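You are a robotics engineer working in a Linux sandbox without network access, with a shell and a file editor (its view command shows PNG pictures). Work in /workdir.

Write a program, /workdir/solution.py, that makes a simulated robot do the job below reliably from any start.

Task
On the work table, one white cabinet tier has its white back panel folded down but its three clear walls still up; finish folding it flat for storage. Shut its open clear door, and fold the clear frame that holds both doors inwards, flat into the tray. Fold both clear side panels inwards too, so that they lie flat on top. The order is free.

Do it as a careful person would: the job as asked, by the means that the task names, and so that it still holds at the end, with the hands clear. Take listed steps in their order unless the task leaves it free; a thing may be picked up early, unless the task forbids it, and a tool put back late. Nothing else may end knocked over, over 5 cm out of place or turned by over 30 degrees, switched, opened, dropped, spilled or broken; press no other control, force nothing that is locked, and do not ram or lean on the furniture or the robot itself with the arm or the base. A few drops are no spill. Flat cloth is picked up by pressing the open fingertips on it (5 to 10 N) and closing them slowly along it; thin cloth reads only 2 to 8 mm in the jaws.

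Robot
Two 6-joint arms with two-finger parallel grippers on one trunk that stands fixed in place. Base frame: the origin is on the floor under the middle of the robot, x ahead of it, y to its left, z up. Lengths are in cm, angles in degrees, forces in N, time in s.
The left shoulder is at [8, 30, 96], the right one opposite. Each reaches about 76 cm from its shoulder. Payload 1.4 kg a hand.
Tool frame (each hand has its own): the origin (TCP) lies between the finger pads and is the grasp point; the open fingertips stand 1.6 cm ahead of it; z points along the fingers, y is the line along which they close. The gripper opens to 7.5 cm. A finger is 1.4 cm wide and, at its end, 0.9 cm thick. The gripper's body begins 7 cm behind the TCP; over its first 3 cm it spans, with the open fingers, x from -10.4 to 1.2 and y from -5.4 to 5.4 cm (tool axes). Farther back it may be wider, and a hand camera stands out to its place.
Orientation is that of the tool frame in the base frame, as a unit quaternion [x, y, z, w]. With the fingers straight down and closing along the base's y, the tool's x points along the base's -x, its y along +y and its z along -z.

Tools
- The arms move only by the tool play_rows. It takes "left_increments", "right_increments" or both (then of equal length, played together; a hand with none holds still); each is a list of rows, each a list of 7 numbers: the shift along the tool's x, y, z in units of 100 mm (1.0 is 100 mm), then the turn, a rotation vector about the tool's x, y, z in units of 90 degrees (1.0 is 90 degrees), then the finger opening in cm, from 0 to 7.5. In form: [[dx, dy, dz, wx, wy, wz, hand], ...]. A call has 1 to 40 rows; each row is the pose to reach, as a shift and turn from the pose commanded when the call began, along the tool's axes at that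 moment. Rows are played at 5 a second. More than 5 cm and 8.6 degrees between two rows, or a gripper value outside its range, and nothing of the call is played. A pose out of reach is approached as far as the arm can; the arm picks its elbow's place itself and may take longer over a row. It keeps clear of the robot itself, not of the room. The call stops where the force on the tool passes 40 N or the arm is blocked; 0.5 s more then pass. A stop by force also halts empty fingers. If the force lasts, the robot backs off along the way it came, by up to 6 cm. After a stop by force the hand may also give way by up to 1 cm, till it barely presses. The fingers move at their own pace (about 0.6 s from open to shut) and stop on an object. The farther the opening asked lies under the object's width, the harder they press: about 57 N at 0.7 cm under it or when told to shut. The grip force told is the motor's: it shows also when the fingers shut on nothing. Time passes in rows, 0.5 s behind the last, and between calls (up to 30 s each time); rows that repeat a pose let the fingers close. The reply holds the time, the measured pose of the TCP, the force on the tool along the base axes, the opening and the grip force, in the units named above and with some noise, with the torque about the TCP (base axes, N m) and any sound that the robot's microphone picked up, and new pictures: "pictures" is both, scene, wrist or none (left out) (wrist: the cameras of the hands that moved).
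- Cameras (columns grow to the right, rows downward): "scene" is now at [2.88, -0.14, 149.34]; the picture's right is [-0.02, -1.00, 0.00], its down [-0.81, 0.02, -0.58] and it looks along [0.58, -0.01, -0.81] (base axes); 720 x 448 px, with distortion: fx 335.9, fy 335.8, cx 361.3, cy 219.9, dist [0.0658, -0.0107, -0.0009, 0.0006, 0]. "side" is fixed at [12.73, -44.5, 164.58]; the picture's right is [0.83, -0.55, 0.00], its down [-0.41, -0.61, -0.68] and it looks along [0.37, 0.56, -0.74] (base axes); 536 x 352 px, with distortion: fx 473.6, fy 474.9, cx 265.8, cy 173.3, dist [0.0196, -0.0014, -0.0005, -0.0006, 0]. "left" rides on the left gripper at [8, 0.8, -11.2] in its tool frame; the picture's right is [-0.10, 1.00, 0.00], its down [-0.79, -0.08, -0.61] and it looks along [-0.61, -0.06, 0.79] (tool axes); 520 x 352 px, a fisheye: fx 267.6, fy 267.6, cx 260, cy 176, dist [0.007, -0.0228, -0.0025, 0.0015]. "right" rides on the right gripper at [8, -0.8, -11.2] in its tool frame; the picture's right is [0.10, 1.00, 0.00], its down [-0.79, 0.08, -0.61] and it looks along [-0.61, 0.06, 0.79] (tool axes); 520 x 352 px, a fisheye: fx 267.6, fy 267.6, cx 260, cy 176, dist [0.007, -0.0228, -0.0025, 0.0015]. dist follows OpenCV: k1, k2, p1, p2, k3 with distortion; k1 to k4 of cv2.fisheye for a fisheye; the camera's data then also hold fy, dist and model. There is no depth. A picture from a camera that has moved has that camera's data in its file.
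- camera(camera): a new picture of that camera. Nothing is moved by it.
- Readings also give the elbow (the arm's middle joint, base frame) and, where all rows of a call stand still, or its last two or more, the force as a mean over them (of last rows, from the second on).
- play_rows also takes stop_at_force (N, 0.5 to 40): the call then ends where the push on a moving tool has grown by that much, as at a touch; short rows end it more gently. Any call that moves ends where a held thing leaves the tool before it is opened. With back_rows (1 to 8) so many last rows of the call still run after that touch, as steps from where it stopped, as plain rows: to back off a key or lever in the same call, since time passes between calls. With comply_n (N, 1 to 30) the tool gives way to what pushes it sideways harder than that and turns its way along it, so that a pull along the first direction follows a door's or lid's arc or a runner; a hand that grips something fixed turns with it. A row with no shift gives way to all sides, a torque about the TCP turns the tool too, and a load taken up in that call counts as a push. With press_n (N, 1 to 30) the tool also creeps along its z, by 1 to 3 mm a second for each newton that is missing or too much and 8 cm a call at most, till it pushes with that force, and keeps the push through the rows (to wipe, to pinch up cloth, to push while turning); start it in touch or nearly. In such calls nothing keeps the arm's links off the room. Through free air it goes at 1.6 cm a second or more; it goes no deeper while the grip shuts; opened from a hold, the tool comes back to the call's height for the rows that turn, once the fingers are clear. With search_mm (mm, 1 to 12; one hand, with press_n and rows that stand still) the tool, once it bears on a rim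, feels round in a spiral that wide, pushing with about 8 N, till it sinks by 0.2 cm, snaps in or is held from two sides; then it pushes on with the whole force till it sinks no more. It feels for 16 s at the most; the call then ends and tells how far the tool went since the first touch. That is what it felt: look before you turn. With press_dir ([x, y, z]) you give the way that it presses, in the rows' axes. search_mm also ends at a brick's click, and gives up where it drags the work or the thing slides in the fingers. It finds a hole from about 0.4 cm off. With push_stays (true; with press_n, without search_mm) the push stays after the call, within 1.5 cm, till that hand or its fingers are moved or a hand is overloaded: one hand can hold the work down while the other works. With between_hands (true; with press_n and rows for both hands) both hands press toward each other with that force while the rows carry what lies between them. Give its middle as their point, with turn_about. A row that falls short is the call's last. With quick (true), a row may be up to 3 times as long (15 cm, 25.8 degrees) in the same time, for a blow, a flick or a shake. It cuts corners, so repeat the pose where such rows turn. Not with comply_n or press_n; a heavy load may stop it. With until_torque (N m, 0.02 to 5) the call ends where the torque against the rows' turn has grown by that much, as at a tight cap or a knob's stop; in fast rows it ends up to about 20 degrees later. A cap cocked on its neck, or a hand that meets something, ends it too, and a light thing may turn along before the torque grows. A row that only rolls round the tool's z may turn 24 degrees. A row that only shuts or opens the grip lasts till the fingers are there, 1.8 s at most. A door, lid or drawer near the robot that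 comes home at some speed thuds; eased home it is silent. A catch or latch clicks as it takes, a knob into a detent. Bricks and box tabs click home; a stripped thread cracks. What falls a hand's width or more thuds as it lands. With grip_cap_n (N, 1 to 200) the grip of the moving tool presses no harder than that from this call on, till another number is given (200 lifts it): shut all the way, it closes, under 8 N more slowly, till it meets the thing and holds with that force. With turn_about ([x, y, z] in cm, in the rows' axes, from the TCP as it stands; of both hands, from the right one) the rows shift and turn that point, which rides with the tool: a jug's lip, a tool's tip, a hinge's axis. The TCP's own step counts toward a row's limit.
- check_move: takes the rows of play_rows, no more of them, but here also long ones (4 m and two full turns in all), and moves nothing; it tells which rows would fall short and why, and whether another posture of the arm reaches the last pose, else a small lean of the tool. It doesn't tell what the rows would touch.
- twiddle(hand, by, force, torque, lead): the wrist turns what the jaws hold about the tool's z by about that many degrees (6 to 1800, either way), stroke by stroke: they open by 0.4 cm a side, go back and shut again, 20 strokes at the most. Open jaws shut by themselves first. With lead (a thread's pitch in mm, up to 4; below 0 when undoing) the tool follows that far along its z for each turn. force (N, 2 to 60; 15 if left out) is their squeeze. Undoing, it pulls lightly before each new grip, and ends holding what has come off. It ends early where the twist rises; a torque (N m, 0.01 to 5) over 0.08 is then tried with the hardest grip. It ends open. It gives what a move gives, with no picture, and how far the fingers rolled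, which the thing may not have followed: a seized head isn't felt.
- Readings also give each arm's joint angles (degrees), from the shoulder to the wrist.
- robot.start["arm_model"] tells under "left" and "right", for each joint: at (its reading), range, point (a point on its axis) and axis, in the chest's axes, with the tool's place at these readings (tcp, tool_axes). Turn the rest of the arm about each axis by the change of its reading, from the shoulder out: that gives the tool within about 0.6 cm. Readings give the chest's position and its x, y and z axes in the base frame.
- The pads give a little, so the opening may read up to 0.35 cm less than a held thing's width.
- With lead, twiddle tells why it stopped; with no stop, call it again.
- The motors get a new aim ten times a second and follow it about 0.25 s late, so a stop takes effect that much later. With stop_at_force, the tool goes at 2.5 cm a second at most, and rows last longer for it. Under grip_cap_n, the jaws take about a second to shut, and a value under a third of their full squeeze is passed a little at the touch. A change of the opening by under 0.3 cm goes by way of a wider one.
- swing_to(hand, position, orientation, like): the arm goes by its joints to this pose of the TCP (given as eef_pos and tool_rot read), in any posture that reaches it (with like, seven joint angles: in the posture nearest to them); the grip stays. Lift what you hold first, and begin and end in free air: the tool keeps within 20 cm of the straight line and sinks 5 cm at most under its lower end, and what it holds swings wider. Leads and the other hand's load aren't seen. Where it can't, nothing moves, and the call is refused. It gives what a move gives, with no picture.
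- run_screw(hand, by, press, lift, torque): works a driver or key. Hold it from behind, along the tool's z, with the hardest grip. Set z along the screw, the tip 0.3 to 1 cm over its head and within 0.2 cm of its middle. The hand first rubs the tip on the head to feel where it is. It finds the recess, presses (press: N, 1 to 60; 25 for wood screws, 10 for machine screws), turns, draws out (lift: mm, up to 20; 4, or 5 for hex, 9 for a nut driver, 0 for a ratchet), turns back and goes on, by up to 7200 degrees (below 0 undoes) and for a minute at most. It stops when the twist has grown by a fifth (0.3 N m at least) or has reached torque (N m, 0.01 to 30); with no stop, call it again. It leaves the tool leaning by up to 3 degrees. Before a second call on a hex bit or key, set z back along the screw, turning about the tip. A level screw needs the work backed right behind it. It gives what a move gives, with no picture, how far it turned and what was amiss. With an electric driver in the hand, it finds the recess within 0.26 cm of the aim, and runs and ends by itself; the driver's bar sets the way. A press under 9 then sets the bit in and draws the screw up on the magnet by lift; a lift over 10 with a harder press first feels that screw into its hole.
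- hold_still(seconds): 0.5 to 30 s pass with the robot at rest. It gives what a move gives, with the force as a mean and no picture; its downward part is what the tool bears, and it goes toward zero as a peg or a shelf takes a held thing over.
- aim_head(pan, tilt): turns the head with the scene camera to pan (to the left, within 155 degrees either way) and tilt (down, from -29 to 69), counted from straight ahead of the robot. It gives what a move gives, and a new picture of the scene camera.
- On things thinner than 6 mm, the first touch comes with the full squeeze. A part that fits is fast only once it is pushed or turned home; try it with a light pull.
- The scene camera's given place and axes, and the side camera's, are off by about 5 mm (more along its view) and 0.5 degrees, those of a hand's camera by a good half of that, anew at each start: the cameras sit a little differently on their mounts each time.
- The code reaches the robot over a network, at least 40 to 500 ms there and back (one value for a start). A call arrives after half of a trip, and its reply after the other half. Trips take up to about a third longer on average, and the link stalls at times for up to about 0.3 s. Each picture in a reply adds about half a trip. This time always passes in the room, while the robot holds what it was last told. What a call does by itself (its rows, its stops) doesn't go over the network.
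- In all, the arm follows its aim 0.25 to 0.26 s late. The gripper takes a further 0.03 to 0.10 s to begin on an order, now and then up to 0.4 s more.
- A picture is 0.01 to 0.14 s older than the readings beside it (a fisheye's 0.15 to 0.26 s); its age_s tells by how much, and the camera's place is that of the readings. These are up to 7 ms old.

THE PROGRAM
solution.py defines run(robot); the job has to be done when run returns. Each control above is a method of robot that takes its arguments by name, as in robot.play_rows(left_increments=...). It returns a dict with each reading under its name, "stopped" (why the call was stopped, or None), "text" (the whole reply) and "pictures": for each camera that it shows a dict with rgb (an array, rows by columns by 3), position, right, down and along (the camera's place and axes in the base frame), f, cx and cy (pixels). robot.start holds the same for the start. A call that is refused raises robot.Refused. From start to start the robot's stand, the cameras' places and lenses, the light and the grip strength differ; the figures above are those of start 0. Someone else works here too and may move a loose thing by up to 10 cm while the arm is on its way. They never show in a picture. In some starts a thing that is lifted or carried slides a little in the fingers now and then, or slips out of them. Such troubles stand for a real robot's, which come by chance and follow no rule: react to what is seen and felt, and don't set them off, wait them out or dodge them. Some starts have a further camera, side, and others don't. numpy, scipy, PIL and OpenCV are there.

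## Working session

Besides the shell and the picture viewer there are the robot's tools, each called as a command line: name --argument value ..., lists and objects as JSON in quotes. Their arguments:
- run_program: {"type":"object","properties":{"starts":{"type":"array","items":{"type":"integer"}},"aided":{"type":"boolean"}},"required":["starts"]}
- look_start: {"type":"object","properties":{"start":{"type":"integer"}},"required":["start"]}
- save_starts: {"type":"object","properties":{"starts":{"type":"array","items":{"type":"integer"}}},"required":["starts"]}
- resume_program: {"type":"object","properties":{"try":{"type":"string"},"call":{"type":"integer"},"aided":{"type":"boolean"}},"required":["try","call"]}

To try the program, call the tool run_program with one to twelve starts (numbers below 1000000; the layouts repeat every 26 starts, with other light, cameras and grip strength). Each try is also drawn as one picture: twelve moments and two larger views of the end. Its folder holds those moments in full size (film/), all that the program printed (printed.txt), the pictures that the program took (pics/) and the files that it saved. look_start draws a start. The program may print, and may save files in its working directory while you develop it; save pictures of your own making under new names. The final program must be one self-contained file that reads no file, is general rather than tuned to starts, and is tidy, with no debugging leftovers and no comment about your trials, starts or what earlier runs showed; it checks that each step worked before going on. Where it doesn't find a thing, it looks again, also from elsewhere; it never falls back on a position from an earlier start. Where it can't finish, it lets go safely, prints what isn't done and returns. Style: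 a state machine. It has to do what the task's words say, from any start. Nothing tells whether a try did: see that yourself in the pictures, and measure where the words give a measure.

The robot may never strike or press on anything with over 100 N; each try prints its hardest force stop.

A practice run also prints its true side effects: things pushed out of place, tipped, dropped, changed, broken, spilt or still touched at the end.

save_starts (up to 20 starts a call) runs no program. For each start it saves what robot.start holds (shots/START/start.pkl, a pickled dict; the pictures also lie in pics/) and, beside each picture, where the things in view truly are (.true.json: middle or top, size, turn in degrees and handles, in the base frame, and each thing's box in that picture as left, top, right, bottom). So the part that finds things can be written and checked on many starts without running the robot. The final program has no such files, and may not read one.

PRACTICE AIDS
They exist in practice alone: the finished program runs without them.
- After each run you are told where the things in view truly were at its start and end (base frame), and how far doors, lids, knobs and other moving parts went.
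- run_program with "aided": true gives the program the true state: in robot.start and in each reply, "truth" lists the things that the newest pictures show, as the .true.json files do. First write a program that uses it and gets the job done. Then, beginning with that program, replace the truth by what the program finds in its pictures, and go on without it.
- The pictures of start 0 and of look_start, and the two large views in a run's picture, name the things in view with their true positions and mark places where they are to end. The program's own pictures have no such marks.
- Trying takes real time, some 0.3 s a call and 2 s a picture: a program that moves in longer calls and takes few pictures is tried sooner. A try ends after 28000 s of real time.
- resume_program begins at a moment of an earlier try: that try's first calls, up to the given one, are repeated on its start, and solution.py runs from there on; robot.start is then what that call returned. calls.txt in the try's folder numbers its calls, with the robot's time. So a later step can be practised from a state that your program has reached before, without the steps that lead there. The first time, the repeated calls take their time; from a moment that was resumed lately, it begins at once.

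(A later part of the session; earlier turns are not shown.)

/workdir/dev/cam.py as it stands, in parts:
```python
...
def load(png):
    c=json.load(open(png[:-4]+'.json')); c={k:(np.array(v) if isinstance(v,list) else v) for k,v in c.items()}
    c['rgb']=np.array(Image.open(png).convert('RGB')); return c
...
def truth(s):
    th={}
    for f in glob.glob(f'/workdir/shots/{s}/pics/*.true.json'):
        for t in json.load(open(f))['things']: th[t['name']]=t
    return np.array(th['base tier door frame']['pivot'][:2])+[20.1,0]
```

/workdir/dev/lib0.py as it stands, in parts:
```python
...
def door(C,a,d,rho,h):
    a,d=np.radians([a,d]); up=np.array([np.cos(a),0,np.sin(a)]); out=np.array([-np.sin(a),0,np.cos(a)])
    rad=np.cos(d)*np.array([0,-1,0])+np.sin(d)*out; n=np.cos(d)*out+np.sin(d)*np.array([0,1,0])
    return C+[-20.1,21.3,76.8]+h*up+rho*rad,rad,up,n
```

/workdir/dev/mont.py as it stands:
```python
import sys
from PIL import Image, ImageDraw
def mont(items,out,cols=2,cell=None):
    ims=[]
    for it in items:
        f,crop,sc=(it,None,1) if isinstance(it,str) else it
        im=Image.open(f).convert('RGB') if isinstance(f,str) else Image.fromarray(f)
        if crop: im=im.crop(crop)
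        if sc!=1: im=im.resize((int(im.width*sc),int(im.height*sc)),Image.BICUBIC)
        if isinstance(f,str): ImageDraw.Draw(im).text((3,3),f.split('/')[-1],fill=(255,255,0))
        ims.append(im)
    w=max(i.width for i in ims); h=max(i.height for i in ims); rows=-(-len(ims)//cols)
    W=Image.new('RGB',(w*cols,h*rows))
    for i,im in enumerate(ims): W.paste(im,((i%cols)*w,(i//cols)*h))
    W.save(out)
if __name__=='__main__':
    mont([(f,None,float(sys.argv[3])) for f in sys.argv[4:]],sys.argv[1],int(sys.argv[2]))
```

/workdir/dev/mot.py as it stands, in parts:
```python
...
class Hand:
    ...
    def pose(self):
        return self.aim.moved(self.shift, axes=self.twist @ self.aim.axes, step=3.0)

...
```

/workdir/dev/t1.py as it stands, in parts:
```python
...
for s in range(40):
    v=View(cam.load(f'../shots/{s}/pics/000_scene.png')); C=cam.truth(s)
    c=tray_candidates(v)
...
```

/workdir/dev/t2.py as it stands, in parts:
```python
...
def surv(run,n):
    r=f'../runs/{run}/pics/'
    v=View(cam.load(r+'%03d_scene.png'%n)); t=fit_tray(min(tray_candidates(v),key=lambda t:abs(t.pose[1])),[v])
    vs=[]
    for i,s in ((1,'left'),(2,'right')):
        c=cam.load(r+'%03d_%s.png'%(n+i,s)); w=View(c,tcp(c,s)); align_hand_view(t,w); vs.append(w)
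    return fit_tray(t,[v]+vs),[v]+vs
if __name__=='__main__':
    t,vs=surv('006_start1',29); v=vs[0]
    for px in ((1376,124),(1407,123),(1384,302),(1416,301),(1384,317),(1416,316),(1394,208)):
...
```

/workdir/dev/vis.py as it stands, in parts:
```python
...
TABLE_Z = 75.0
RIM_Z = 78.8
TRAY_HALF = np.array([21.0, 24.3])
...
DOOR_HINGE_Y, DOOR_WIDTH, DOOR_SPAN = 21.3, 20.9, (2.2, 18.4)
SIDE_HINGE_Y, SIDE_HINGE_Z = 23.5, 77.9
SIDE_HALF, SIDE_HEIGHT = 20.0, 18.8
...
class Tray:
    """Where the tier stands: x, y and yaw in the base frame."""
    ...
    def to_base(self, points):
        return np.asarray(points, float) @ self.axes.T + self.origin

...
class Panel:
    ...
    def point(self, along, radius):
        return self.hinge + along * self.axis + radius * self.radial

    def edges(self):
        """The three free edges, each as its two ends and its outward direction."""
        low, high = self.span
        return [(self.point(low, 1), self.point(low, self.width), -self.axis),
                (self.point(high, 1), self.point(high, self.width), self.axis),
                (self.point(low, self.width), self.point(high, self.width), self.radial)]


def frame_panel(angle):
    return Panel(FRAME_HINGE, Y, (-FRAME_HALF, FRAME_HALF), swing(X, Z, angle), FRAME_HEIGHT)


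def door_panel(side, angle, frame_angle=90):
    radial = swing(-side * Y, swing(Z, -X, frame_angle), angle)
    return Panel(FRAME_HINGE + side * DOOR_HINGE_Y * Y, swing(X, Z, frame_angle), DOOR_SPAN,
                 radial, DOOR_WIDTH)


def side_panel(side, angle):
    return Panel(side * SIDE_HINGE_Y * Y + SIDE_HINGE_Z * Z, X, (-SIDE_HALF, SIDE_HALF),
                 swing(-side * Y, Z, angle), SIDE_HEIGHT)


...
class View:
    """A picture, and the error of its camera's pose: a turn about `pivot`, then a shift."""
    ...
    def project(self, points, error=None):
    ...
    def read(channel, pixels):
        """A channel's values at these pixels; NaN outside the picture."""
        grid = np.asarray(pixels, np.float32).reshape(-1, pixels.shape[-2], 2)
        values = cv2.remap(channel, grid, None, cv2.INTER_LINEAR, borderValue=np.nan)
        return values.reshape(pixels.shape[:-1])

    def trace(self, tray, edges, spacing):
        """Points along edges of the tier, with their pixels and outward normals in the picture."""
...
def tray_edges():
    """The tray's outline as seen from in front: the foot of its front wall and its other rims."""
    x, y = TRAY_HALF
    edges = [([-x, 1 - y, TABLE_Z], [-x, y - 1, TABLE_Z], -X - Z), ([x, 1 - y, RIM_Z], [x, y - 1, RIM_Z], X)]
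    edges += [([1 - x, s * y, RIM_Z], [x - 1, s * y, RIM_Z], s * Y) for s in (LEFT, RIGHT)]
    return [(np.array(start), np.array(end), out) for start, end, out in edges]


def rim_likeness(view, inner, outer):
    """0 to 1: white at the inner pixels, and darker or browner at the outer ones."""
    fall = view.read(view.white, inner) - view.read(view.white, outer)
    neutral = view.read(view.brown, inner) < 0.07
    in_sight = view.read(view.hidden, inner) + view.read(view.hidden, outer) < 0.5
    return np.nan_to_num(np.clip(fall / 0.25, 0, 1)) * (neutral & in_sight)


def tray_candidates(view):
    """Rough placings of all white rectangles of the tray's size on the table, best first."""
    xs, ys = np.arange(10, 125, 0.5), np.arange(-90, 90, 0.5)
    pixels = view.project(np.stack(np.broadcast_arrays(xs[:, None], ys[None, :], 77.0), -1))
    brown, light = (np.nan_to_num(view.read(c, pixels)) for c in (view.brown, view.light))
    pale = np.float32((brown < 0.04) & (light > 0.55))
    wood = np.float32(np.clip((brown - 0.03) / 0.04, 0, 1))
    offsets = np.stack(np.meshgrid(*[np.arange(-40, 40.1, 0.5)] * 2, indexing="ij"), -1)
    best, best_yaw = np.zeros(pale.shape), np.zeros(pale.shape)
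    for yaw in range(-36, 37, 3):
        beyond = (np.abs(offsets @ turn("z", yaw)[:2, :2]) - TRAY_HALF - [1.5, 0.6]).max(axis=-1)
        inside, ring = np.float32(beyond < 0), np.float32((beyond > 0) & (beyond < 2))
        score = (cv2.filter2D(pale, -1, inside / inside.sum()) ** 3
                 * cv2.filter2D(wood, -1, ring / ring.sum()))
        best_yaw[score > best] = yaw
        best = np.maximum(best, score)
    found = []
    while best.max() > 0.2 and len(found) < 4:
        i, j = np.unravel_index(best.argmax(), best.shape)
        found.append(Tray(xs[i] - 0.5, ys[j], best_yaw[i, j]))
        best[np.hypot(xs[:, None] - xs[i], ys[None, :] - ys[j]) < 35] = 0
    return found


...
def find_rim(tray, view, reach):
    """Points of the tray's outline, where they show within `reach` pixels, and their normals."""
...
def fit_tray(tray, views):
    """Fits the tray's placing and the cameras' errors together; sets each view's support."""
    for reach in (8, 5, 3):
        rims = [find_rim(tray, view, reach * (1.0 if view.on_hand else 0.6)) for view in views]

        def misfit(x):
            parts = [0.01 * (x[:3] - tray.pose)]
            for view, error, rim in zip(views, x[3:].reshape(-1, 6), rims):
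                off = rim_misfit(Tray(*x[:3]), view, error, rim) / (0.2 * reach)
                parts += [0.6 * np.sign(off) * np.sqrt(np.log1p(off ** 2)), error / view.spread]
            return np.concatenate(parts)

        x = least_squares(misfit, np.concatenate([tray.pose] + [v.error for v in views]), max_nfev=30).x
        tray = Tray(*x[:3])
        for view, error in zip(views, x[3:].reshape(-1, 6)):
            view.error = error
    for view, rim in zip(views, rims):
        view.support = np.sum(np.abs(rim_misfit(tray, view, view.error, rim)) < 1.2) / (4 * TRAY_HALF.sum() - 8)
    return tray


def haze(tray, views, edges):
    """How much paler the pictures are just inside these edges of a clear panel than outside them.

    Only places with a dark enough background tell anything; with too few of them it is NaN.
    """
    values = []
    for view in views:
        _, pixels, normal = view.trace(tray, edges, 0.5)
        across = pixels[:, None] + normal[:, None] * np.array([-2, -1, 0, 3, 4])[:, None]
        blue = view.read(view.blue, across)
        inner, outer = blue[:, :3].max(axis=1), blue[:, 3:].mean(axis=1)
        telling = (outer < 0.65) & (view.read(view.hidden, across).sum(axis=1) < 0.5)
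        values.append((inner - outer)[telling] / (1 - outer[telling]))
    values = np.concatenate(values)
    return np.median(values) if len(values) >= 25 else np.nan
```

```bash
cd /workdir/dev; python3 - <<'E'
s=open('vis.py').read()
i=s.index('def haze(')
s=s[:i]+'''def blank_out_tray(tray, view):
    """Hides the white tray in a picture, since no clear panel shows against it."""
    corners = [[x * TRAY_HALF[0], y * TRAY_HALF[1], z] for x, y in ((1, 1), (1, -1), (-1, -1), (-1, 1))
               for z in (TABLE_Z, RIM_Z)]
    lines = np.concatenate([np.linspace(corners[i], corners[(i + 2) % 8], 12) for i in range(8)])
    outline = cv2.convexHull(view.project(tray.to_base(lines)).round().astype(np.int32))
    cv2.fillConvexPoly(view.hidden, outline, 1.0)
    cv2.polylines(view.hidden, [outline], True, 1.0, 3)


def haze(tray, views, edges):
    """The share of places along these edges where the pictures show a clear panel ending.

    There it is somewhat paler inside than outside. Only a dark enough background tells anything.
    """
    hazy = told = 0
    for view in views:
        _, pixels, normal = view.trace(tray, edges, 0.3)
        across = pixels[:, None] + normal[:, None] * np.array([-2, -1, 0, 3, 4])[:, None]
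        blue = view.read(view.blue, across)
        inner, outer = blue[:, :3].max(axis=1), blue[:, 3:].mean(axis=1)
        telling = (outer < 0.65) & (view.read(view.hidden, across).sum(axis=1) < 0.5)
        rise = (inner - outer)[telling] / (1 - outer[telling])
        hazy += np.sum((rise > HAZE_LO) & (rise < HAZE_HI))
        told += len(rise)
    return hazy / (told + 8)


HAZE_LO, HAZE_HI = 0.09, 0.8


def magnet_contrast(tray, view, door):
    """How much darker than its surroundings the picture is where this door's top magnet would be."""
    def spots(radii):
        return np.array([door.point(MAGNET_AT[0] + r * np.cos(a), MAGNET_AT[1] + r * np.sin(a))
                         for r in radii for a in np.arange(0, 6.2, np.pi / 6)])

    inner, outer = (view.read(view.light, view.project(tray.to_base(spots(r)))) for r in ((0, 0.25, 0.5), (1.0, 1.2)))
    return 1 - inner.min() / np.median(outer)
'''
s=s.replace("SIDE_HINGE_Y, SIDE_HINGE_Z = 23.5, 77.9","MAGNET_AT = (17.9, 20.15)\nSIDE_HINGE_Y, SIDE_HINGE_Z = 23.5, 77.9")
open('vis.py','w').write(s)
E
cat > t3.py <<'E'
from t2 import *
import vis
def report(t,vs):
    for v in vs: blank_out_tray(t,v)
    out=[]
    ds=np.arange(12,131,2)
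    for s in (1,-1):
        h=np.array([haze(t,vs,door_panel(s,d).edges()) for d in ds]); k=h.argmax()
        out.append('door%+d %3d %.2f (2nd %.2f)'%(s,ds[k],h[k],h[np.abs(ds-ds[k])>8].max()))
    fa=np.arange(76,94,1); h=np.array([haze(t,vs,frame_panel(a).edges()[2:]) for a in fa]); out.append('frame %d %.2f'%(fa[h.argmax()],h.max()))
    sa=np.arange(60,94,1)
    for s in (1,-1):
        h=np.array([haze(t,vs,side_panel(s,a).edges()) for a in sa]); out.append('side%+d %d %.2f'%(s,sa[h.argmax()],h.max()))
    out.append('mag flat %.2f %.2f up %.2f %.2f'%tuple(magnet_contrast(t,vs[0],door_panel(s,0,f)) for f in (0,90) for s in (1,-1)))
    return ' | '.join(out)
if __name__=='__main__':
    for n in (5,29):
        t,vs=surv('006_start1',n); print(report(t,vs)); print('   ',report(t,vs[:1]))
    for s in range(40):
        v=View(cam.load(f'../shots/{s}/pics/000_scene.png')); t=fit_tray(min(tray_candidates(v),key=lambda t:abs(t.pose[1])),[v])
        print(s,'%.2f'%v.support,report(t,[v]))
E
python3 t3.py
```

```text
door+1  50 0.95 (2nd 0.31) | door-1  20 0.25 (2nd 0.20) | frame 92 0.81 | side+1 90 0.94 | side-1 89 0.93 | mag flat 0.01 0.02 up 0.06 0.36
    door+1  50 0.94 (2nd 0.36) | door-1  62 0.15 (2nd 0.14) | frame 91 0.71 | side+1 90 0.97 | side-1 90 0.93 | mag flat 0.01 0.02 up 0.06 0.36
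door+1  12 0.32 (2nd 0.19) | door-1  20 0.19 (2nd 0.14) | frame 87 0.40 | side+1 91 0.84 | side-1 90 0.96 | mag flat 0.20 0.22 up 0.11 0.11
    door+1  60 0.37 (2nd 0.11) | door-1  72 0.12 (2nd 0.11) | frame 79 0.21 | side+1 89 0.97 | side-1 90 0.94 | mag flat 0.20 0.22 up 0.11 0.11
0 0.96 door+1  52 0.89 (2nd 0.23) | door-1  12 0.27 (2nd 0.17) | frame 93 0.51 | side+1 91 0.82 | side-1 91 0.94 | mag flat 0.02 0.06 up 0.11 0.10
1 0.97 door+1  50 0.94 (2nd 0.20) | door-1  56 0.14 (2nd 0.12) | frame 91 0.74 | side+1 90 0.97 | side-1 89 0.90 | mag flat 0.05 0.05 up 0.06 0.38
2 0.90 door+1  52 0.88 (2nd 0.33) | door-1  12 0.27 (2nd 0.15) | frame 93 0.08 | side+1 91 0.86 | side-1 91 0.91 | mag flat -0.02 -0.00 up 0.04 0.05
3 0.98 door+1  50 0.93 (2nd 0.23) | door-1  40 0.18 (2nd 0.13) | frame 92 0.71 | side+1 91 0.91 | side-1 90 0.94 | mag flat 0.16 0.12 up 0.04 0.32
4 0.98 door+1  52 0.93 (2nd 0.26) | door-1  82 0.16 (2nd 0.14) | frame 87 0.22 | side+1 90 0.96 | side-1 90 0.93 | mag flat 0.01 0.01 up 0.00 0.00
5 0.94 door+1  52 0.93 (2nd 0.21) | door-1  12 0.27 (2nd 0.17) | frame 93 0.64 | side+1 91 0.92 | side-1 90 0.94 | mag flat 0.01 -0.01 up 0.01 0.00
6 0.97 door+1  50 0.93 (2nd 0.23) | door-1  36 0.15 (2nd 0.12) | frame 90 0.64 | side+1 88 0.96 | side-1 90 0.94 | mag flat 0.09 0.09 up 0.05 0.36
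7 0.95 door+1  50 0.94 (2nd 0.33) | door-1  54 0.16 (2nd 0.14) | frame 90 0.73 | side+1 90 0.96 | side-1 88 0.91 | mag flat 0.03 0.01 up 0.06 0.18
8 0.98 door+1  50 0.94 (2nd 0.29) | door-1  40 0.23 (2nd 0.15) | frame 91 0.71 | side+1 90 0.92 | side-1 90 0.94 | mag flat 0.04 0.13 up 0.27 0.43
9 0.98 door+1  50 0.94 (2nd 0.21) | door-1  40 0.19 (2nd 0.12) | frame 91 0.60 | side+1 90 0.92 | side-1 91 0.93 | mag flat 0.09 0.08 up 0.05 0.42
10 0.96 door+1  50 0.94 (2nd 0.35) | door-1  56 0.14 (2nd 0.11) | frame 91 0.76 | side+1 90 0.97 | side-1 89 0.92 | mag flat 0.06 0.05 up 0.06 0.34
11 0.98 door+1  50 0.94 (2nd 0.25) | door-1  40 0.25 (2nd 0.11) | frame 90 0.72 | side+1 90 0.93 | side-1 91 0.91 | mag flat 0.13 0.13 up 0.22 0.39
12 0.96 door+1  50 0.93 (2nd 0.24) | door-1  34 0.13 (2nd 0.12) | frame 90 0.53 | side+1 90 0.97 | side-1 88 0.94 | mag flat 0.04 0.09 up 0.05 0.34
13 0.98 door+1  50 0.94 (2nd 0.21) | door-1  40 0.22 (2nd 0.11) | frame 91 0.73 | side+1 90 0.92 | side-1 90 0.94 | mag flat 0.05 0.06 up 0.13 0.44
14 0.94 door+1  50 0.93 (2nd 0.20) | door-1  56 0.14 (2nd 0.12) | frame 91 0.71 | side+1 90 0.97 | side-1 88 0.89 | mag flat 0.05 0.05 up 0.08 0.37
15 0.95 door+1  50 0.94 (2nd 0.25) | door-1  42 0.27 (2nd 0.12) | frame 92 0.56 | side+1 90 0.93 | side-1 90 0.94 | mag flat 0.08 0.08 up 0.07 0.26
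16 0.95 door+1  50 0.93 (2nd 0.25) | door-1  34 0.15 (2nd 0.15) | frame 91 0.71 | side+1 90 0.97 | side-1 88 0.94 | mag flat 0.04 0.02 up 0.05 0.35
17 0.97 door+1  52 0.93 (2nd 0.18) | door-1  12 0.33 (2nd 0.16) | frame 93 0.65 | side+1 91 0.87 | side-1 90 0.94 | mag flat -0.01 0.02 up 0.00 0.01
18 0.99 door+1  52 0.91 (2nd 0.18) | door-1  12 0.20 (2nd 0.17) | frame 93 0.34 | side+1 91 0.92 | side-1 90 0.93 | mag flat -0.01 0.02 up 0.04 0.01
19 0.99 door+1  50 0.94 (2nd 0.26) | door-1  38 0.19 (2nd 0.17) | frame 91 0.77 | side+1 91 0.88 | side-1 90 0.95 | mag flat 0.09 0.12 up 0.21 0.37
20 0.98 door+1  50 0.94 (2nd 0.18) | door-1  38 0.11 (2nd 0.11) | frame 90 0.69 | side+1 90 0.89 | side-1 90 0.95 | mag flat 0.04 0.10 up 0.13 0.45
21 0.99 door+1  52 0.93 (2nd 0.33) | door-1  92 0.23 (2nd 0.21) | frame 93 0.62 | side+1 90 0.93 | side-1 91 0.94 | mag flat 0.02 -0.01 up 0.00 -0.00
22 0.94 door+1  50 0.94 (2nd 0.15) | door-1  60 0.11 (2nd 0.10) | frame 91 0.54 | side+1 91 0.86 | side-1 89 0.94 | mag flat 0.14 0.12 up 0.13 0.51
23 0.94 door+1  50 0.94 (2nd 0.11) | door-1  96 0.10 (2nd 0.10) | frame 90 0.63 | side+1 91 0.84 | side-1 89 0.94 | mag flat 0.07 0.11 up 0.18 0.38
24 0.98 door+1  50 0.94 (2nd 0.29) | door-1  38 0.20 (2nd 0.15) | frame 90 0.74 | side+1 90 0.90 | side-1 88 0.95 | mag flat 0.07 0.04 up 0.07 0.30
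25 0.97 door+1  50 0.94 (2nd 0.16) | door-1  30 0.11 (2nd 0.11) | frame 91 0.53 | side+1 90 0.93 | side-1 90 0.94 | mag flat 0.08 0.08 up 0.09 0.40
26 0.99 door+1  52 0.91 (2nd 0.23) | door-1  12 0.33 (2nd 0.17) | frame 93 0.50 | side+1 91 0.89 | side-1 90 0.94 | mag flat 0.00 0.04 up 0.09 0.00
27 0.97 door+1  52 0.93 (2nd 0.22) | door-1  84 0.18 (2nd 0.15) | frame 93 0.55 | side+1 90 0.97 | side-1 91 0.89 | mag flat 0.01 0.02 up 0.02 0.00
28 0.99 door+1  52 0.94 (2nd 0.27) | door-1  92 0.21 (2nd 0.20) | frame 92 0.48 | side+1 91 0.92 | side-1 90 0.94 | mag flat 0.03 0.03 up 0.03 0.02
29 0.96 door+1  50 0.93 (2nd 0.25) | door-1  38 0.19 (2nd 0.12) | frame 91 0.73 | side+1 87 0.95 | side-1 89 0.94 | mag flat 0.02 0.04 up 0.04 0.29
30 0.98 door+1  52 0.85 (2nd 0.20) | door-1  84 0.17 (2nd 0.16) | frame 93 0.36 | side+1 90 0.97 | side-1 90 0.90 | mag flat 0.01 0.03 up 0.02 0.01
31 0.97 door+1  52 0.91 (2nd 0.21) | door-1  12 0.27 (2nd 0.23) | frame 93 0.62 | side+1 91 0.94 | side-1 91 0.94 | mag flat -0.01 -0.00 up -0.00 -0.00
32 0.94 door+1  50 0.93 (2nd 0.18) | door-1  84 0.13 (2nd 0.12) | frame 89 0.69 | side+1 91 0.88 | side-1 89 0.95 | mag flat 0.02 -0.00 up 0.13 0.46
33 0.87 door+1  52 0.86 (2nd 0.20) | door-1  82 0.13 (2nd 0.13) | frame 93 0.30 | side+1 91 0.97 | side-1 89 0.78 | mag flat -0.00 -0.03 up -0.00 0.01
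34 0.88 door+1  52 0.90 (2nd 0.33) | door-1  12 0.20 (2nd 0.16) | frame 93 0.56 | side+1 90 0.93 | side-1 91 0.92 | mag flat 0.01 -0.00 up 0.02 0.02
35 0.92 door+1  54 0.77 (2nd 0.32) | door-1  12 0.33 (2nd 0.20) | frame 92 0.63 | side+1 92 0.79 | side-1 89 0.93 | mag flat 0.01 -0.01 up 0.02 0.12
36 0.96 door+1  50 0.94 (2nd 0.18) | door-1  34 0.12 (2nd 0.12) | frame 91 0.74 | side+1 90 0.97 | side-1 89 0.91 | mag flat 0.12 0.15 up 0.18 0.37
37 0.98 door+1  52 0.89 (2nd 0.31) | door-1  12 0.18 (2nd 0.17) | frame 93 0.57 | side+1 91 0.91 | side-1 91 0.92 | mag flat -0.01 -0.02 up 0.01 0.02
38 0.91 door+1  52 0.72 (2nd 0.18) | door-1  12 0.20 (2nd 0.12) | frame 93 0.28 | side+1 91 0.97 | side-1 92 0.81 | mag flat -0.00 0.00 up 0.03 0.02
39 0.99 door+1  52 0.91 (2nd 0.27) | door-1  12 0.20 (2nd 0.14) | frame 93 0.50 | side+1 90 0.91 | side-1 90 0.93 | mag flat 0.03 0.01 up -0.00 0.02
```

```bash
cd /workdir/dev; cat > draw.py <<'E'
import numpy as np, cv2
from vis import *
def overlay(v,t,sc=3,crop=None,rim=True,extra=()):
    im=cv2.resize(v.picture['rgb'],None,fx=sc,fy=sc,interpolation=cv2.INTER_CUBIC)
    P=lambda p: tuple(int(round(a)) for a in (p+0.5)*sc-0.5)
    if rim:
        pts,px,_=v.trace(t,tray_edges(),1.0)
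        for p in px: cv2.circle(im,P(p),1,(255,0,0),-1)
        for p in find_rim(t,v,3)[1]: cv2.circle(im,P(p),1,(0,255,0),-1)
    for edges,col in extra:
        for p in v.trace(t,edges,1.0)[1]: cv2.circle(im,P(p),1,col,-1)
    if crop=='auto':
        c=v.project(t.to_base([-8,0,80.])).astype(int); crop=(max(c[0]-150,0),max(c[1]-120,0),c[0]+150,c[1]+110)
    if crop: im=im[crop[1]*sc:crop[3]*sc,crop[0]*sc:crop[2]*sc]
    return im
E
cat > t4.py <<'E'
from t2 import *
from draw import overlay
from mont import mont
ims=[]
for s in (4,2,33,1,38,8):
    v=View(cam.load(f'../shots/{s}/pics/000_scene.png')); t0=min(tray_candidates(v),key=lambda t:abs(t.pose[1])); t=fit_tray(t0,[v])
    print(s,t0.pose-[*cam.truth(s),0],t.pose-[*cam.truth(s),0],v.error)
    ims.append((overlay(v,t,3,'auto',extra=[(frame_panel(90).edges(),(0,0,255)),(door_panel(1,50).edges(),(255,255,0))]),None,1))
mont(ims[:4],'../v/a.png',2)
E
python3 t4.py
```

```text
4 [ 0.  -0.5  0. ] [ 3.45 -0.46 -0.46] [ 0.02 -1.22  0.    0.   -0.   -0.  ]
2 [1.5 0.  0. ] [3.08 0.16 0.92] [-0.13 -0.73 -0.    0.    0.   -0.8 ]
33 [ 1. -1.  0.] [ 2.78 -0.75 -0.2 ] [ 0.17 -0.96 -0.    0.   -0.   -1.  ]
1 [ 2.5 -0.5 -3. ] [ 0.21 -0.6   0.05] [-0.05  0.58 -0.    0.    0.   -0.53]
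38 [0.  0.5 0. ] [ 2.16  0.56 -0.5 ] [ 0.21 -0.99  0.    0.   -0.   -0.98]
8 [-0.5 -1.   0. ] [-0.49 -0.63 -0.42] [ 0.05  0.01  0.    0.   -0.   -0.15]
```

View /workdir/v/a.png

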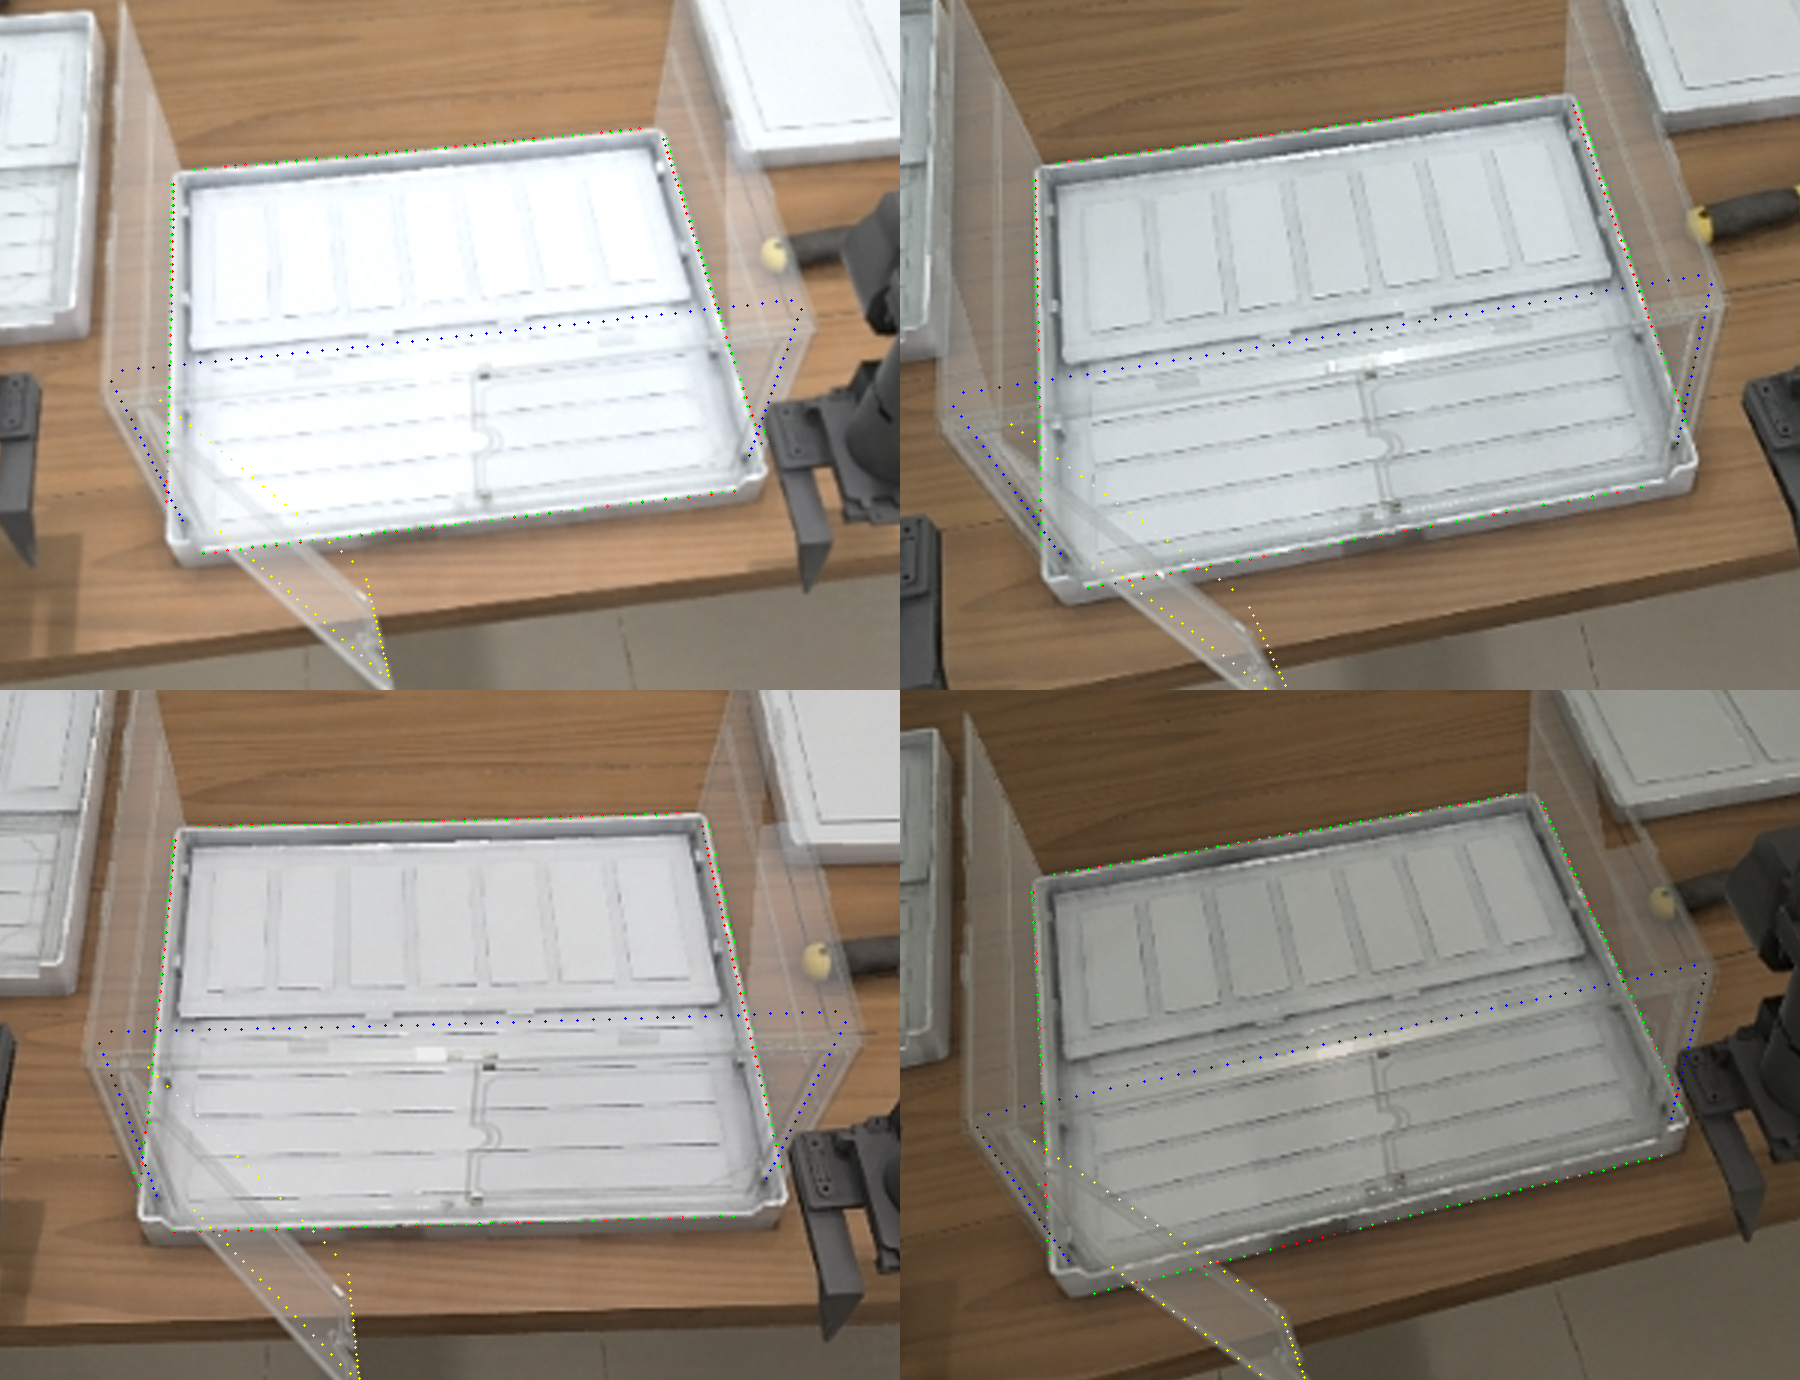

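```bash
cd /workdir/dev; python3 - <<'E'
s=open('vis.py').read()
a=s.index('def rim_likeness'); b=s.index('def tray_candidates')
s=s[:a]+'''def rim_likeness(view, inner, outer):
    """0 to 1: white plastic at the inner pixels, and the darker, browner table at the outer ones."""
    fall = view.read(view.white, inner) - view.read(view.white, outer)
    brown_inside, brown_outside = view.read(view.brown, inner), view.read(view.brown, outer)
    in_sight = view.read(view.hidden, inner) + view.read(view.hidden, outer) < 0.5
    likeness = np.clip(fall / 0.2, 0, 1) * np.clip((brown_outside - brown_inside - 0.01) / 0.03, 0, 1)
    return np.nan_to_num(likeness) * ((brown_inside < 0.07) & in_sight)


'''+s[b:]
s=s.replace("""    for reach in (8, 5, 3):
        rims = [find_rim(tray, view, reach * (1.0 if view.on_hand else 0.6)) for view in views]""","""    for reach in (8, 5, 3):
        rims = [find_rim(tray, view, reach) for view in views]""")
open('vis.py','w').write(s)
E
cat > t5.py <<'E'
from t3 import *
E=[];S=[]
for s in range(40):
    v=View(cam.load(f'../shots/{s}/pics/000_scene.png')); t0=min(tray_candidates(v),key=lambda t:abs(t.pose[1])); t=fit_tray(t0,[v])
    E.append([*(t0.pose-[*cam.truth(s),0]),*(t.pose-[*cam.truth(s),0]),v.error[1],v.error[5],v.support])
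    r=report(t,[v]); print(s,np.array(E[-1][3:]),r[r.index('frame'):])
E=np.array(E); print(E.mean(0),E.std(0),np.abs(E).max(0),E.min(0),sep='\n')
for n in (5,29):
    t,vs=surv('006_start1',n); print(t.pose,[round(v.support,2) for v in vs],report(t,vs))
E
python3 t5.py
```

```text
0 [ 2.49  0.42  0.28 -0.67 -0.8   0.92] frame 93 0.51 | side+1 91 0.85 | side-1 91 0.93 | mag flat 0.00 0.05 up 0.14 0.11
1 [ 0.21 -0.61  0.05  0.58 -0.55  0.89] frame 91 0.75 | side+1 90 0.97 | side-1 89 0.90 | mag flat 0.05 0.05 up 0.06 0.38
2 [0.42 0.41 0.63 0.46 0.09 0.84] frame 91 0.58 | side+1 90 0.94 | side-1 90 0.93 | mag flat 0.09 0.07 up 0.08 0.32
3 [ 0.1  -0.38 -0.31 -0.59  0.4   0.95] frame 90 0.71 | side+1 91 0.91 | side-1 90 0.94 | mag flat 0.16 0.12 up 0.04 0.32
4 [ 3.37 -0.47 -0.39 -1.2  -0.01  0.95] frame 86 0.22 | side+1 90 0.96 | side-1 90 0.93 | mag flat 0.01 0.01 up 0.00 0.00
5 [ 2.89  1.32 -0.01 -0.96 -0.61  0.93] frame 93 0.64 | side+1 91 0.92 | side-1 91 0.94 | mag flat 0.00 0.00 up 0.00 -0.01
6 [0.58 0.01 0.01 0.04 0.32 0.89] frame 92 0.65 | side+1 88 0.96 | side-1 90 0.94 | mag flat 0.09 0.09 up 0.05 0.36
7 [ 0.53  0.35  0.2  -0.54  0.79  0.91] frame 91 0.73 | side+1 90 0.96 | side-1 88 0.91 | mag flat 0.03 0.01 up 0.06 0.18
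8 [-0.51 -0.64 -0.4   0.01 -0.17  0.88] frame 91 0.71 | side+1 90 0.92 | side-1 90 0.94 | mag flat 0.04 0.14 up 0.27 0.43
9 [-0.7   0.02 -0.09  0.28 -0.72  0.94] frame 91 0.60 | side+1 90 0.92 | side-1 91 0.93 | mag flat 0.09 0.08 up 0.05 0.41
10 [ 0.23  0.9   0.25  0.23 -0.46  0.9 ] frame 91 0.76 | side+1 90 0.97 | side-1 89 0.92 | mag flat 0.06 0.05 up 0.06 0.34
11 [-0.73 -0.14 -0.45 -0.21  0.04  0.92] frame 90 0.71 | side+1 90 0.93 | side-1 91 0.92 | mag flat 0.14 0.13 up 0.21 0.39
12 [ 0.83 -0.14  0.09 -0.47 -0.1   0.9 ] frame 90 0.50 | side+1 90 0.97 | side-1 88 0.94 | mag flat 0.04 0.09 up 0.05 0.33
13 [-0.45 -0.26  0.05 -0.21 -0.8   0.94] frame 91 0.73 | side+1 90 0.92 | side-1 90 0.94 | mag flat 0.05 0.06 up 0.13 0.45
14 [ 2.34  0.3  -0.05 -1.48 -0.02  0.88] frame 93 0.37 | side+1 90 0.97 | side-1 91 0.89 | mag flat -0.02 0.01 up 0.00 0.01
15 [ 0.31  0.65  0.03 -0.26  0.41  0.85] frame 92 0.62 | side+1 90 0.93 | side-1 90 0.94 | mag flat 0.08 0.07 up 0.07 0.26
16 [ 0.61 -0.43 -0.2  -0.02  0.26  0.89] frame 91 0.71 | side+1 90 0.97 | side-1 88 0.94 | mag flat 0.04 0.02 up 0.05 0.35
17 [ 2.85  0.45 -0.03 -0.55 -1.1   0.98] frame 93 0.65 | side+1 90 0.90 | side-1 90 0.94 | mag flat -0.01 0.02 up 0.00 0.01
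18 [ 2.3   0.14  0.17 -0.55 -0.9   0.95] frame 93 0.34 | side+1 91 0.93 | side-1 90 0.93 | mag flat -0.00 0.01 up 0.04 0.00
19 [ 0.28  0.2   0.15  0.15 -0.11  0.96] frame 91 0.77 | side+1 91 0.88 | side-1 90 0.95 | mag flat 0.09 0.12 up 0.21 0.37
20 [ 1.84 -0.15 -0.3  -1.   -0.98  0.92] frame 93 0.49 | side+1 91 0.85 | side-1 91 0.95 | mag flat 0.00 -0.01 up 0.00 0.03
21 [ 2.13 -0.04  0.06 -1.12 -0.55  0.95] frame 93 0.71 | side+1 89 0.93 | side-1 91 0.94 | mag flat 0.02 -0.01 up 0.01 -0.01
22 [ 2.6   1.16  0.33 -1.29 -0.91  0.94] frame 93 0.50 | side+1 91 0.85 | side-1 91 0.86 | mag flat -0.02 0.02 up 0.01 0.02
23 [ 0.57  0.85  0.36 -0.68 -0.38  0.69] frame 93 0.63 | side+1 91 0.84 | side-1 91 0.88 | mag flat 0.05 0.03 up 0.05 0.03
24 [-0.32  0.71  0.03  0.14 -0.39  0.91] frame 90 0.74 | side+1 90 0.90 | side-1 90 0.94 | mag flat 0.07 0.04 up 0.07 0.30
25 [ 1.43 -0.89 -0.31  0.04  0.43  0.92] frame 91 0.50 | side+1 90 0.93 | side-1 90 0.94 | mag flat 0.08 0.08 up 0.10 0.40
26 [ 2.82  0.14  0.74 -0.95 -0.88  0.88] frame 93 0.51 | side+1 90 0.89 | side-1 91 0.94 | mag flat -0.01 0.04 up 0.10 0.01
27 [ 2.66  0.9   0.66 -0.92 -0.68  0.93] frame 93 0.48 | side+1 90 0.97 | side-1 91 0.89 | mag flat 0.01 0.02 up 0.01 0.01
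28 [ 2.17  0.4   0.06 -1.11 -0.52  0.96] frame 92 0.48 | side+1 91 0.92 | side-1 90 0.94 | mag flat 0.03 0.04 up 0.04 0.02
29 [ 0.63  0.75 -0.09 -0.13  0.33  0.92] frame 91 0.73 | side+1 87 0.95 | side-1 89 0.94 | mag flat 0.02 0.04 up 0.04 0.29
30 [ 3.25  0.03 -0.51 -0.9  -0.29  0.91] frame 93 0.36 | side+1 90 0.97 | side-1 90 0.90 | mag flat 0.00 0.03 up 0.03 0.01
31 [ 1.6  -1.65 -0.35 -0.75 -1.05  0.92] frame 93 0.62 | side+1 90 0.93 | side-1 90 0.94 | mag flat -0.01 -0.00 up 0.00 0.00
32 [ 3.28 -1.66  0.17 -1.31 -0.72  0.83] frame 93 0.66 | side+1 92 0.85 | side-1 91 0.93 | mag flat 0.04 0.03 up 0.00 0.00
33 [ 2.75 -0.68 -0.23 -0.97 -1.06  0.87] frame 93 0.25 | side+1 91 0.97 | side-1 89 0.78 | mag flat -0.00 -0.03 up -0.00 0.01
34 [ 0.33  0.18 -0.23  0.39 -0.68  0.83] frame 91 0.72 | side+1 90 0.93 | side-1 90 0.93 | mag flat 0.05 0.06 up 0.07 0.34
35 [ 2.39 -0.92 -0.31 -0.08 -0.79  0.76] frame 92 0.68 | side+1 93 0.89 | side-1 90 0.94 | mag flat 0.00 0.04 up 0.07 0.10
36 [-0.54  1.01  0.76 -0.27 -0.31  0.88] frame 90 0.74 | side+1 90 0.97 | side-1 89 0.91 | mag flat 0.13 0.16 up 0.18 0.38
37 [ 2.46 -0.07  0.16 -0.95 -0.59  0.91] frame 93 0.60 | side+1 91 0.91 | side-1 91 0.87 | mag flat -0.00 0.02 up 0.01 0.01
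38 [ 2.13  0.59 -0.46 -0.98 -0.97  0.9 ] frame 93 0.28 | side+1 91 0.97 | side-1 92 0.81 | mag flat -0.00 0.00 up 0.04 0.02
39 [ 2.69 -0.1   0.04 -0.83 -0.7   0.98] frame 93 0.50 | side+1 90 0.92 | side-1 90 0.93 | mag flat 0.02 0.01 up 0.01 0.02
[ 0.24 -0.09 -0.07  1.37  0.07  0.01 -0.49 -0.39  0.9 ]
[1.15 0.82 0.47 1.28 0.67 0.32 0.55 0.49 0.05]
[2.5  2.   3.   3.37 1.66 0.76 1.48 1.1  0.98]
[-2.   -2.   -3.   -0.73 -1.66 -0.51 -1.48 -1.1   0.69]
[65.59 -5.02  0.11] [np.float64(0.94), np.float64(0.71), np.float64(0.74)] door+1  50 0.95 (2nd 0.31) | door-1  20 0.25 (2nd 0.20) | frame 91 0.82 | side+1 90 0.94 | side-1 90 0.93 | mag flat 0.01 0.02 up 0.06 0.36
[65.53 -5.09  0.36] [np.float64(0.96), np.float64(0.75), np.float64(0.74)] door+1  12 0.32 (2nd 0.19) | door-1  20 0.20 (2nd 0.14) | frame 86 0.39 | side+1 90 0.84 | side-1 90 0.96 | mag flat 0.20 0.22 up 0.11 0.11
```

```bash
cd /workdir/dev; cat > t6.py <<'E'
from t3 import *
for s in (4,17,33,1,23):
    v=View(cam.load(f'../shots/{s}/pics/000_scene.png')); t=Tray(*cam.truth(s),0)
    print('start',s)
    for name,e in zip(('front','rear','left'),tray_edges()):
        _,px,n=v.trace(t,[e],1.0); o=np.arange(-12,11,1.0)
        sp=px[:,None]+n[:,None]*o[:,None]
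        for c in ('white','brown'): print('  %-5s %-5s'%(name,c),' '.join('%3d'%(100*x) for x in np.median(v.read(getattr(v,c),sp),0)))
E
python3 t6.py
```

```text
start 4
  front white  56  58  58  55  54  54  53  46  37  30  27  23  18  15  14  14  15  15  16  16  16  17  17
  front brown   0   0   0   0   0   0   0   0   1   2   3   5   8  11  13  13  13  13  14  14  14  14  14
  rear  white  60  60  59  59  54  47  44  45  49  51  46  33  20  14  12  12  12  11  11  11  11  11  11
  rear  brown   0   0   0   0   0  -1  -2  -2  -1   0   1   6  11  15  16  17  17  17  17  17  17  17  17
  left  white  56  54  48  43  45  48  51  52  49  41  34  32  31  31  31  32  34  34  32  30  29  29  29
  left  brown   0   0  -1  -1   0   0   0   0   1   2   4   5   5   6   6   5   5   5   6   6   7   7   7
start 17
  front white  58  55  52  53  49  37  28  24  18  14  13  13  13  14  15  15  15  15  15  15  15  15  15
  front brown   0   0   0   0   0   1   2   4   8  11  13  14  14  14  14  15  15  15  15  15  15  15  15
  rear  white  63  63  64  63  63  63  62  62  61  60  57  47  40  41  44  42  27  14  10   9   9   9   9
  rear  brown   0   0   0   0   0   0   0   0   0   0   0  -1  -2  -1   0   3   8  14  17  18  18  18  18
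  left  white  63  62  61  60  59  59  58  56  53  45  42  46  48  48  38  30  28  27  27  28  30  29  27
  left  brown   0   0   0   0   0   0   0   0   0   0   0   0   0   1   3   5   6   7   7   6   6   6   7
start 33
  front white  55  52  50  50  52  47  33  25  23  20  16  13  12  12  12  12  13  13  14  14  14  14  14
  front brown   0   0   0   0   0   1   2   3   4   5   8  12  14  14  15  15  15  15  15  15  15  15  15
  rear  white  60  59  59  59  58  58  58  51  40  37  41  44  46  48  39  20  12   9   9   9   9   9   9
  rear  brown   0   0   0   0   0   0   0   0   0  -1  -1  -1   0   1   4  11  16  18  18  18  18  19  19
  left  white  54  49  41  40  42  46  48  50  43  33  28  27  27  27  27  29  30  30  28  26  25  25  25
  left  brown   0   0   0   0   0   0   0   1   2   4   6   6   7   7   7   6   6   6   7   8   8   8   9
start 1
  front white  49  53  47  39  36  34  26  15   9   9   9   9   9  10  10  11  11  11  11  11  11  11  11
  front brown   0   0   0   1   1   2   4   9  14  15  16  16  16  16  16  16  17  17  17  17  17  17  17
  rear  white  61  61  61  61  60  60  60  59  57  56  55  51  42  39  41  44  47  43  26  12   8   7   7
  rear  brown   0   0   0   0   0   0   0   0   0   0   0  -1  -1  -1  -1   0   0   2   7  14  18  19  19
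  left  white  55  54  52  49  43  36  39  44  46  49  50  45  36  32  31  30  30  30  30  32  34  34  32
  left  brown   0   0   0   0   0   0   0   0   0   0   0   1   3   4   5   5   5   6   6   5   4   5   5
start 23
  front white  57  55  51  49  50  51  54  54  51  48  48  50  51  44  32  27  24  20  15  12  11  10  10
  front brown   0   0   0   0   0   0   0   0   0   0   0   0   0   1   1   2   3   5   9  12  14  14  15
  rear  white  55  50  40  35  37  41  43  38  22  12   8   7   7   7   7   7   7   7   7   7   7   7   7
  rear  brown   0   0   0  -1  -1   0   0   3   9  15  18  19  19  19  19  19  19  19  19  19  19  19  19
  left  white  56  56  55  55  54  51  50  48  43  37  37  39  42  45  44  36  28  25  24  24  23  24  24
  left  brown   0   0   0   0   0   0   0   0   0   0   0   0   0   0   1   3   5   6   7   7   7   7   7
```

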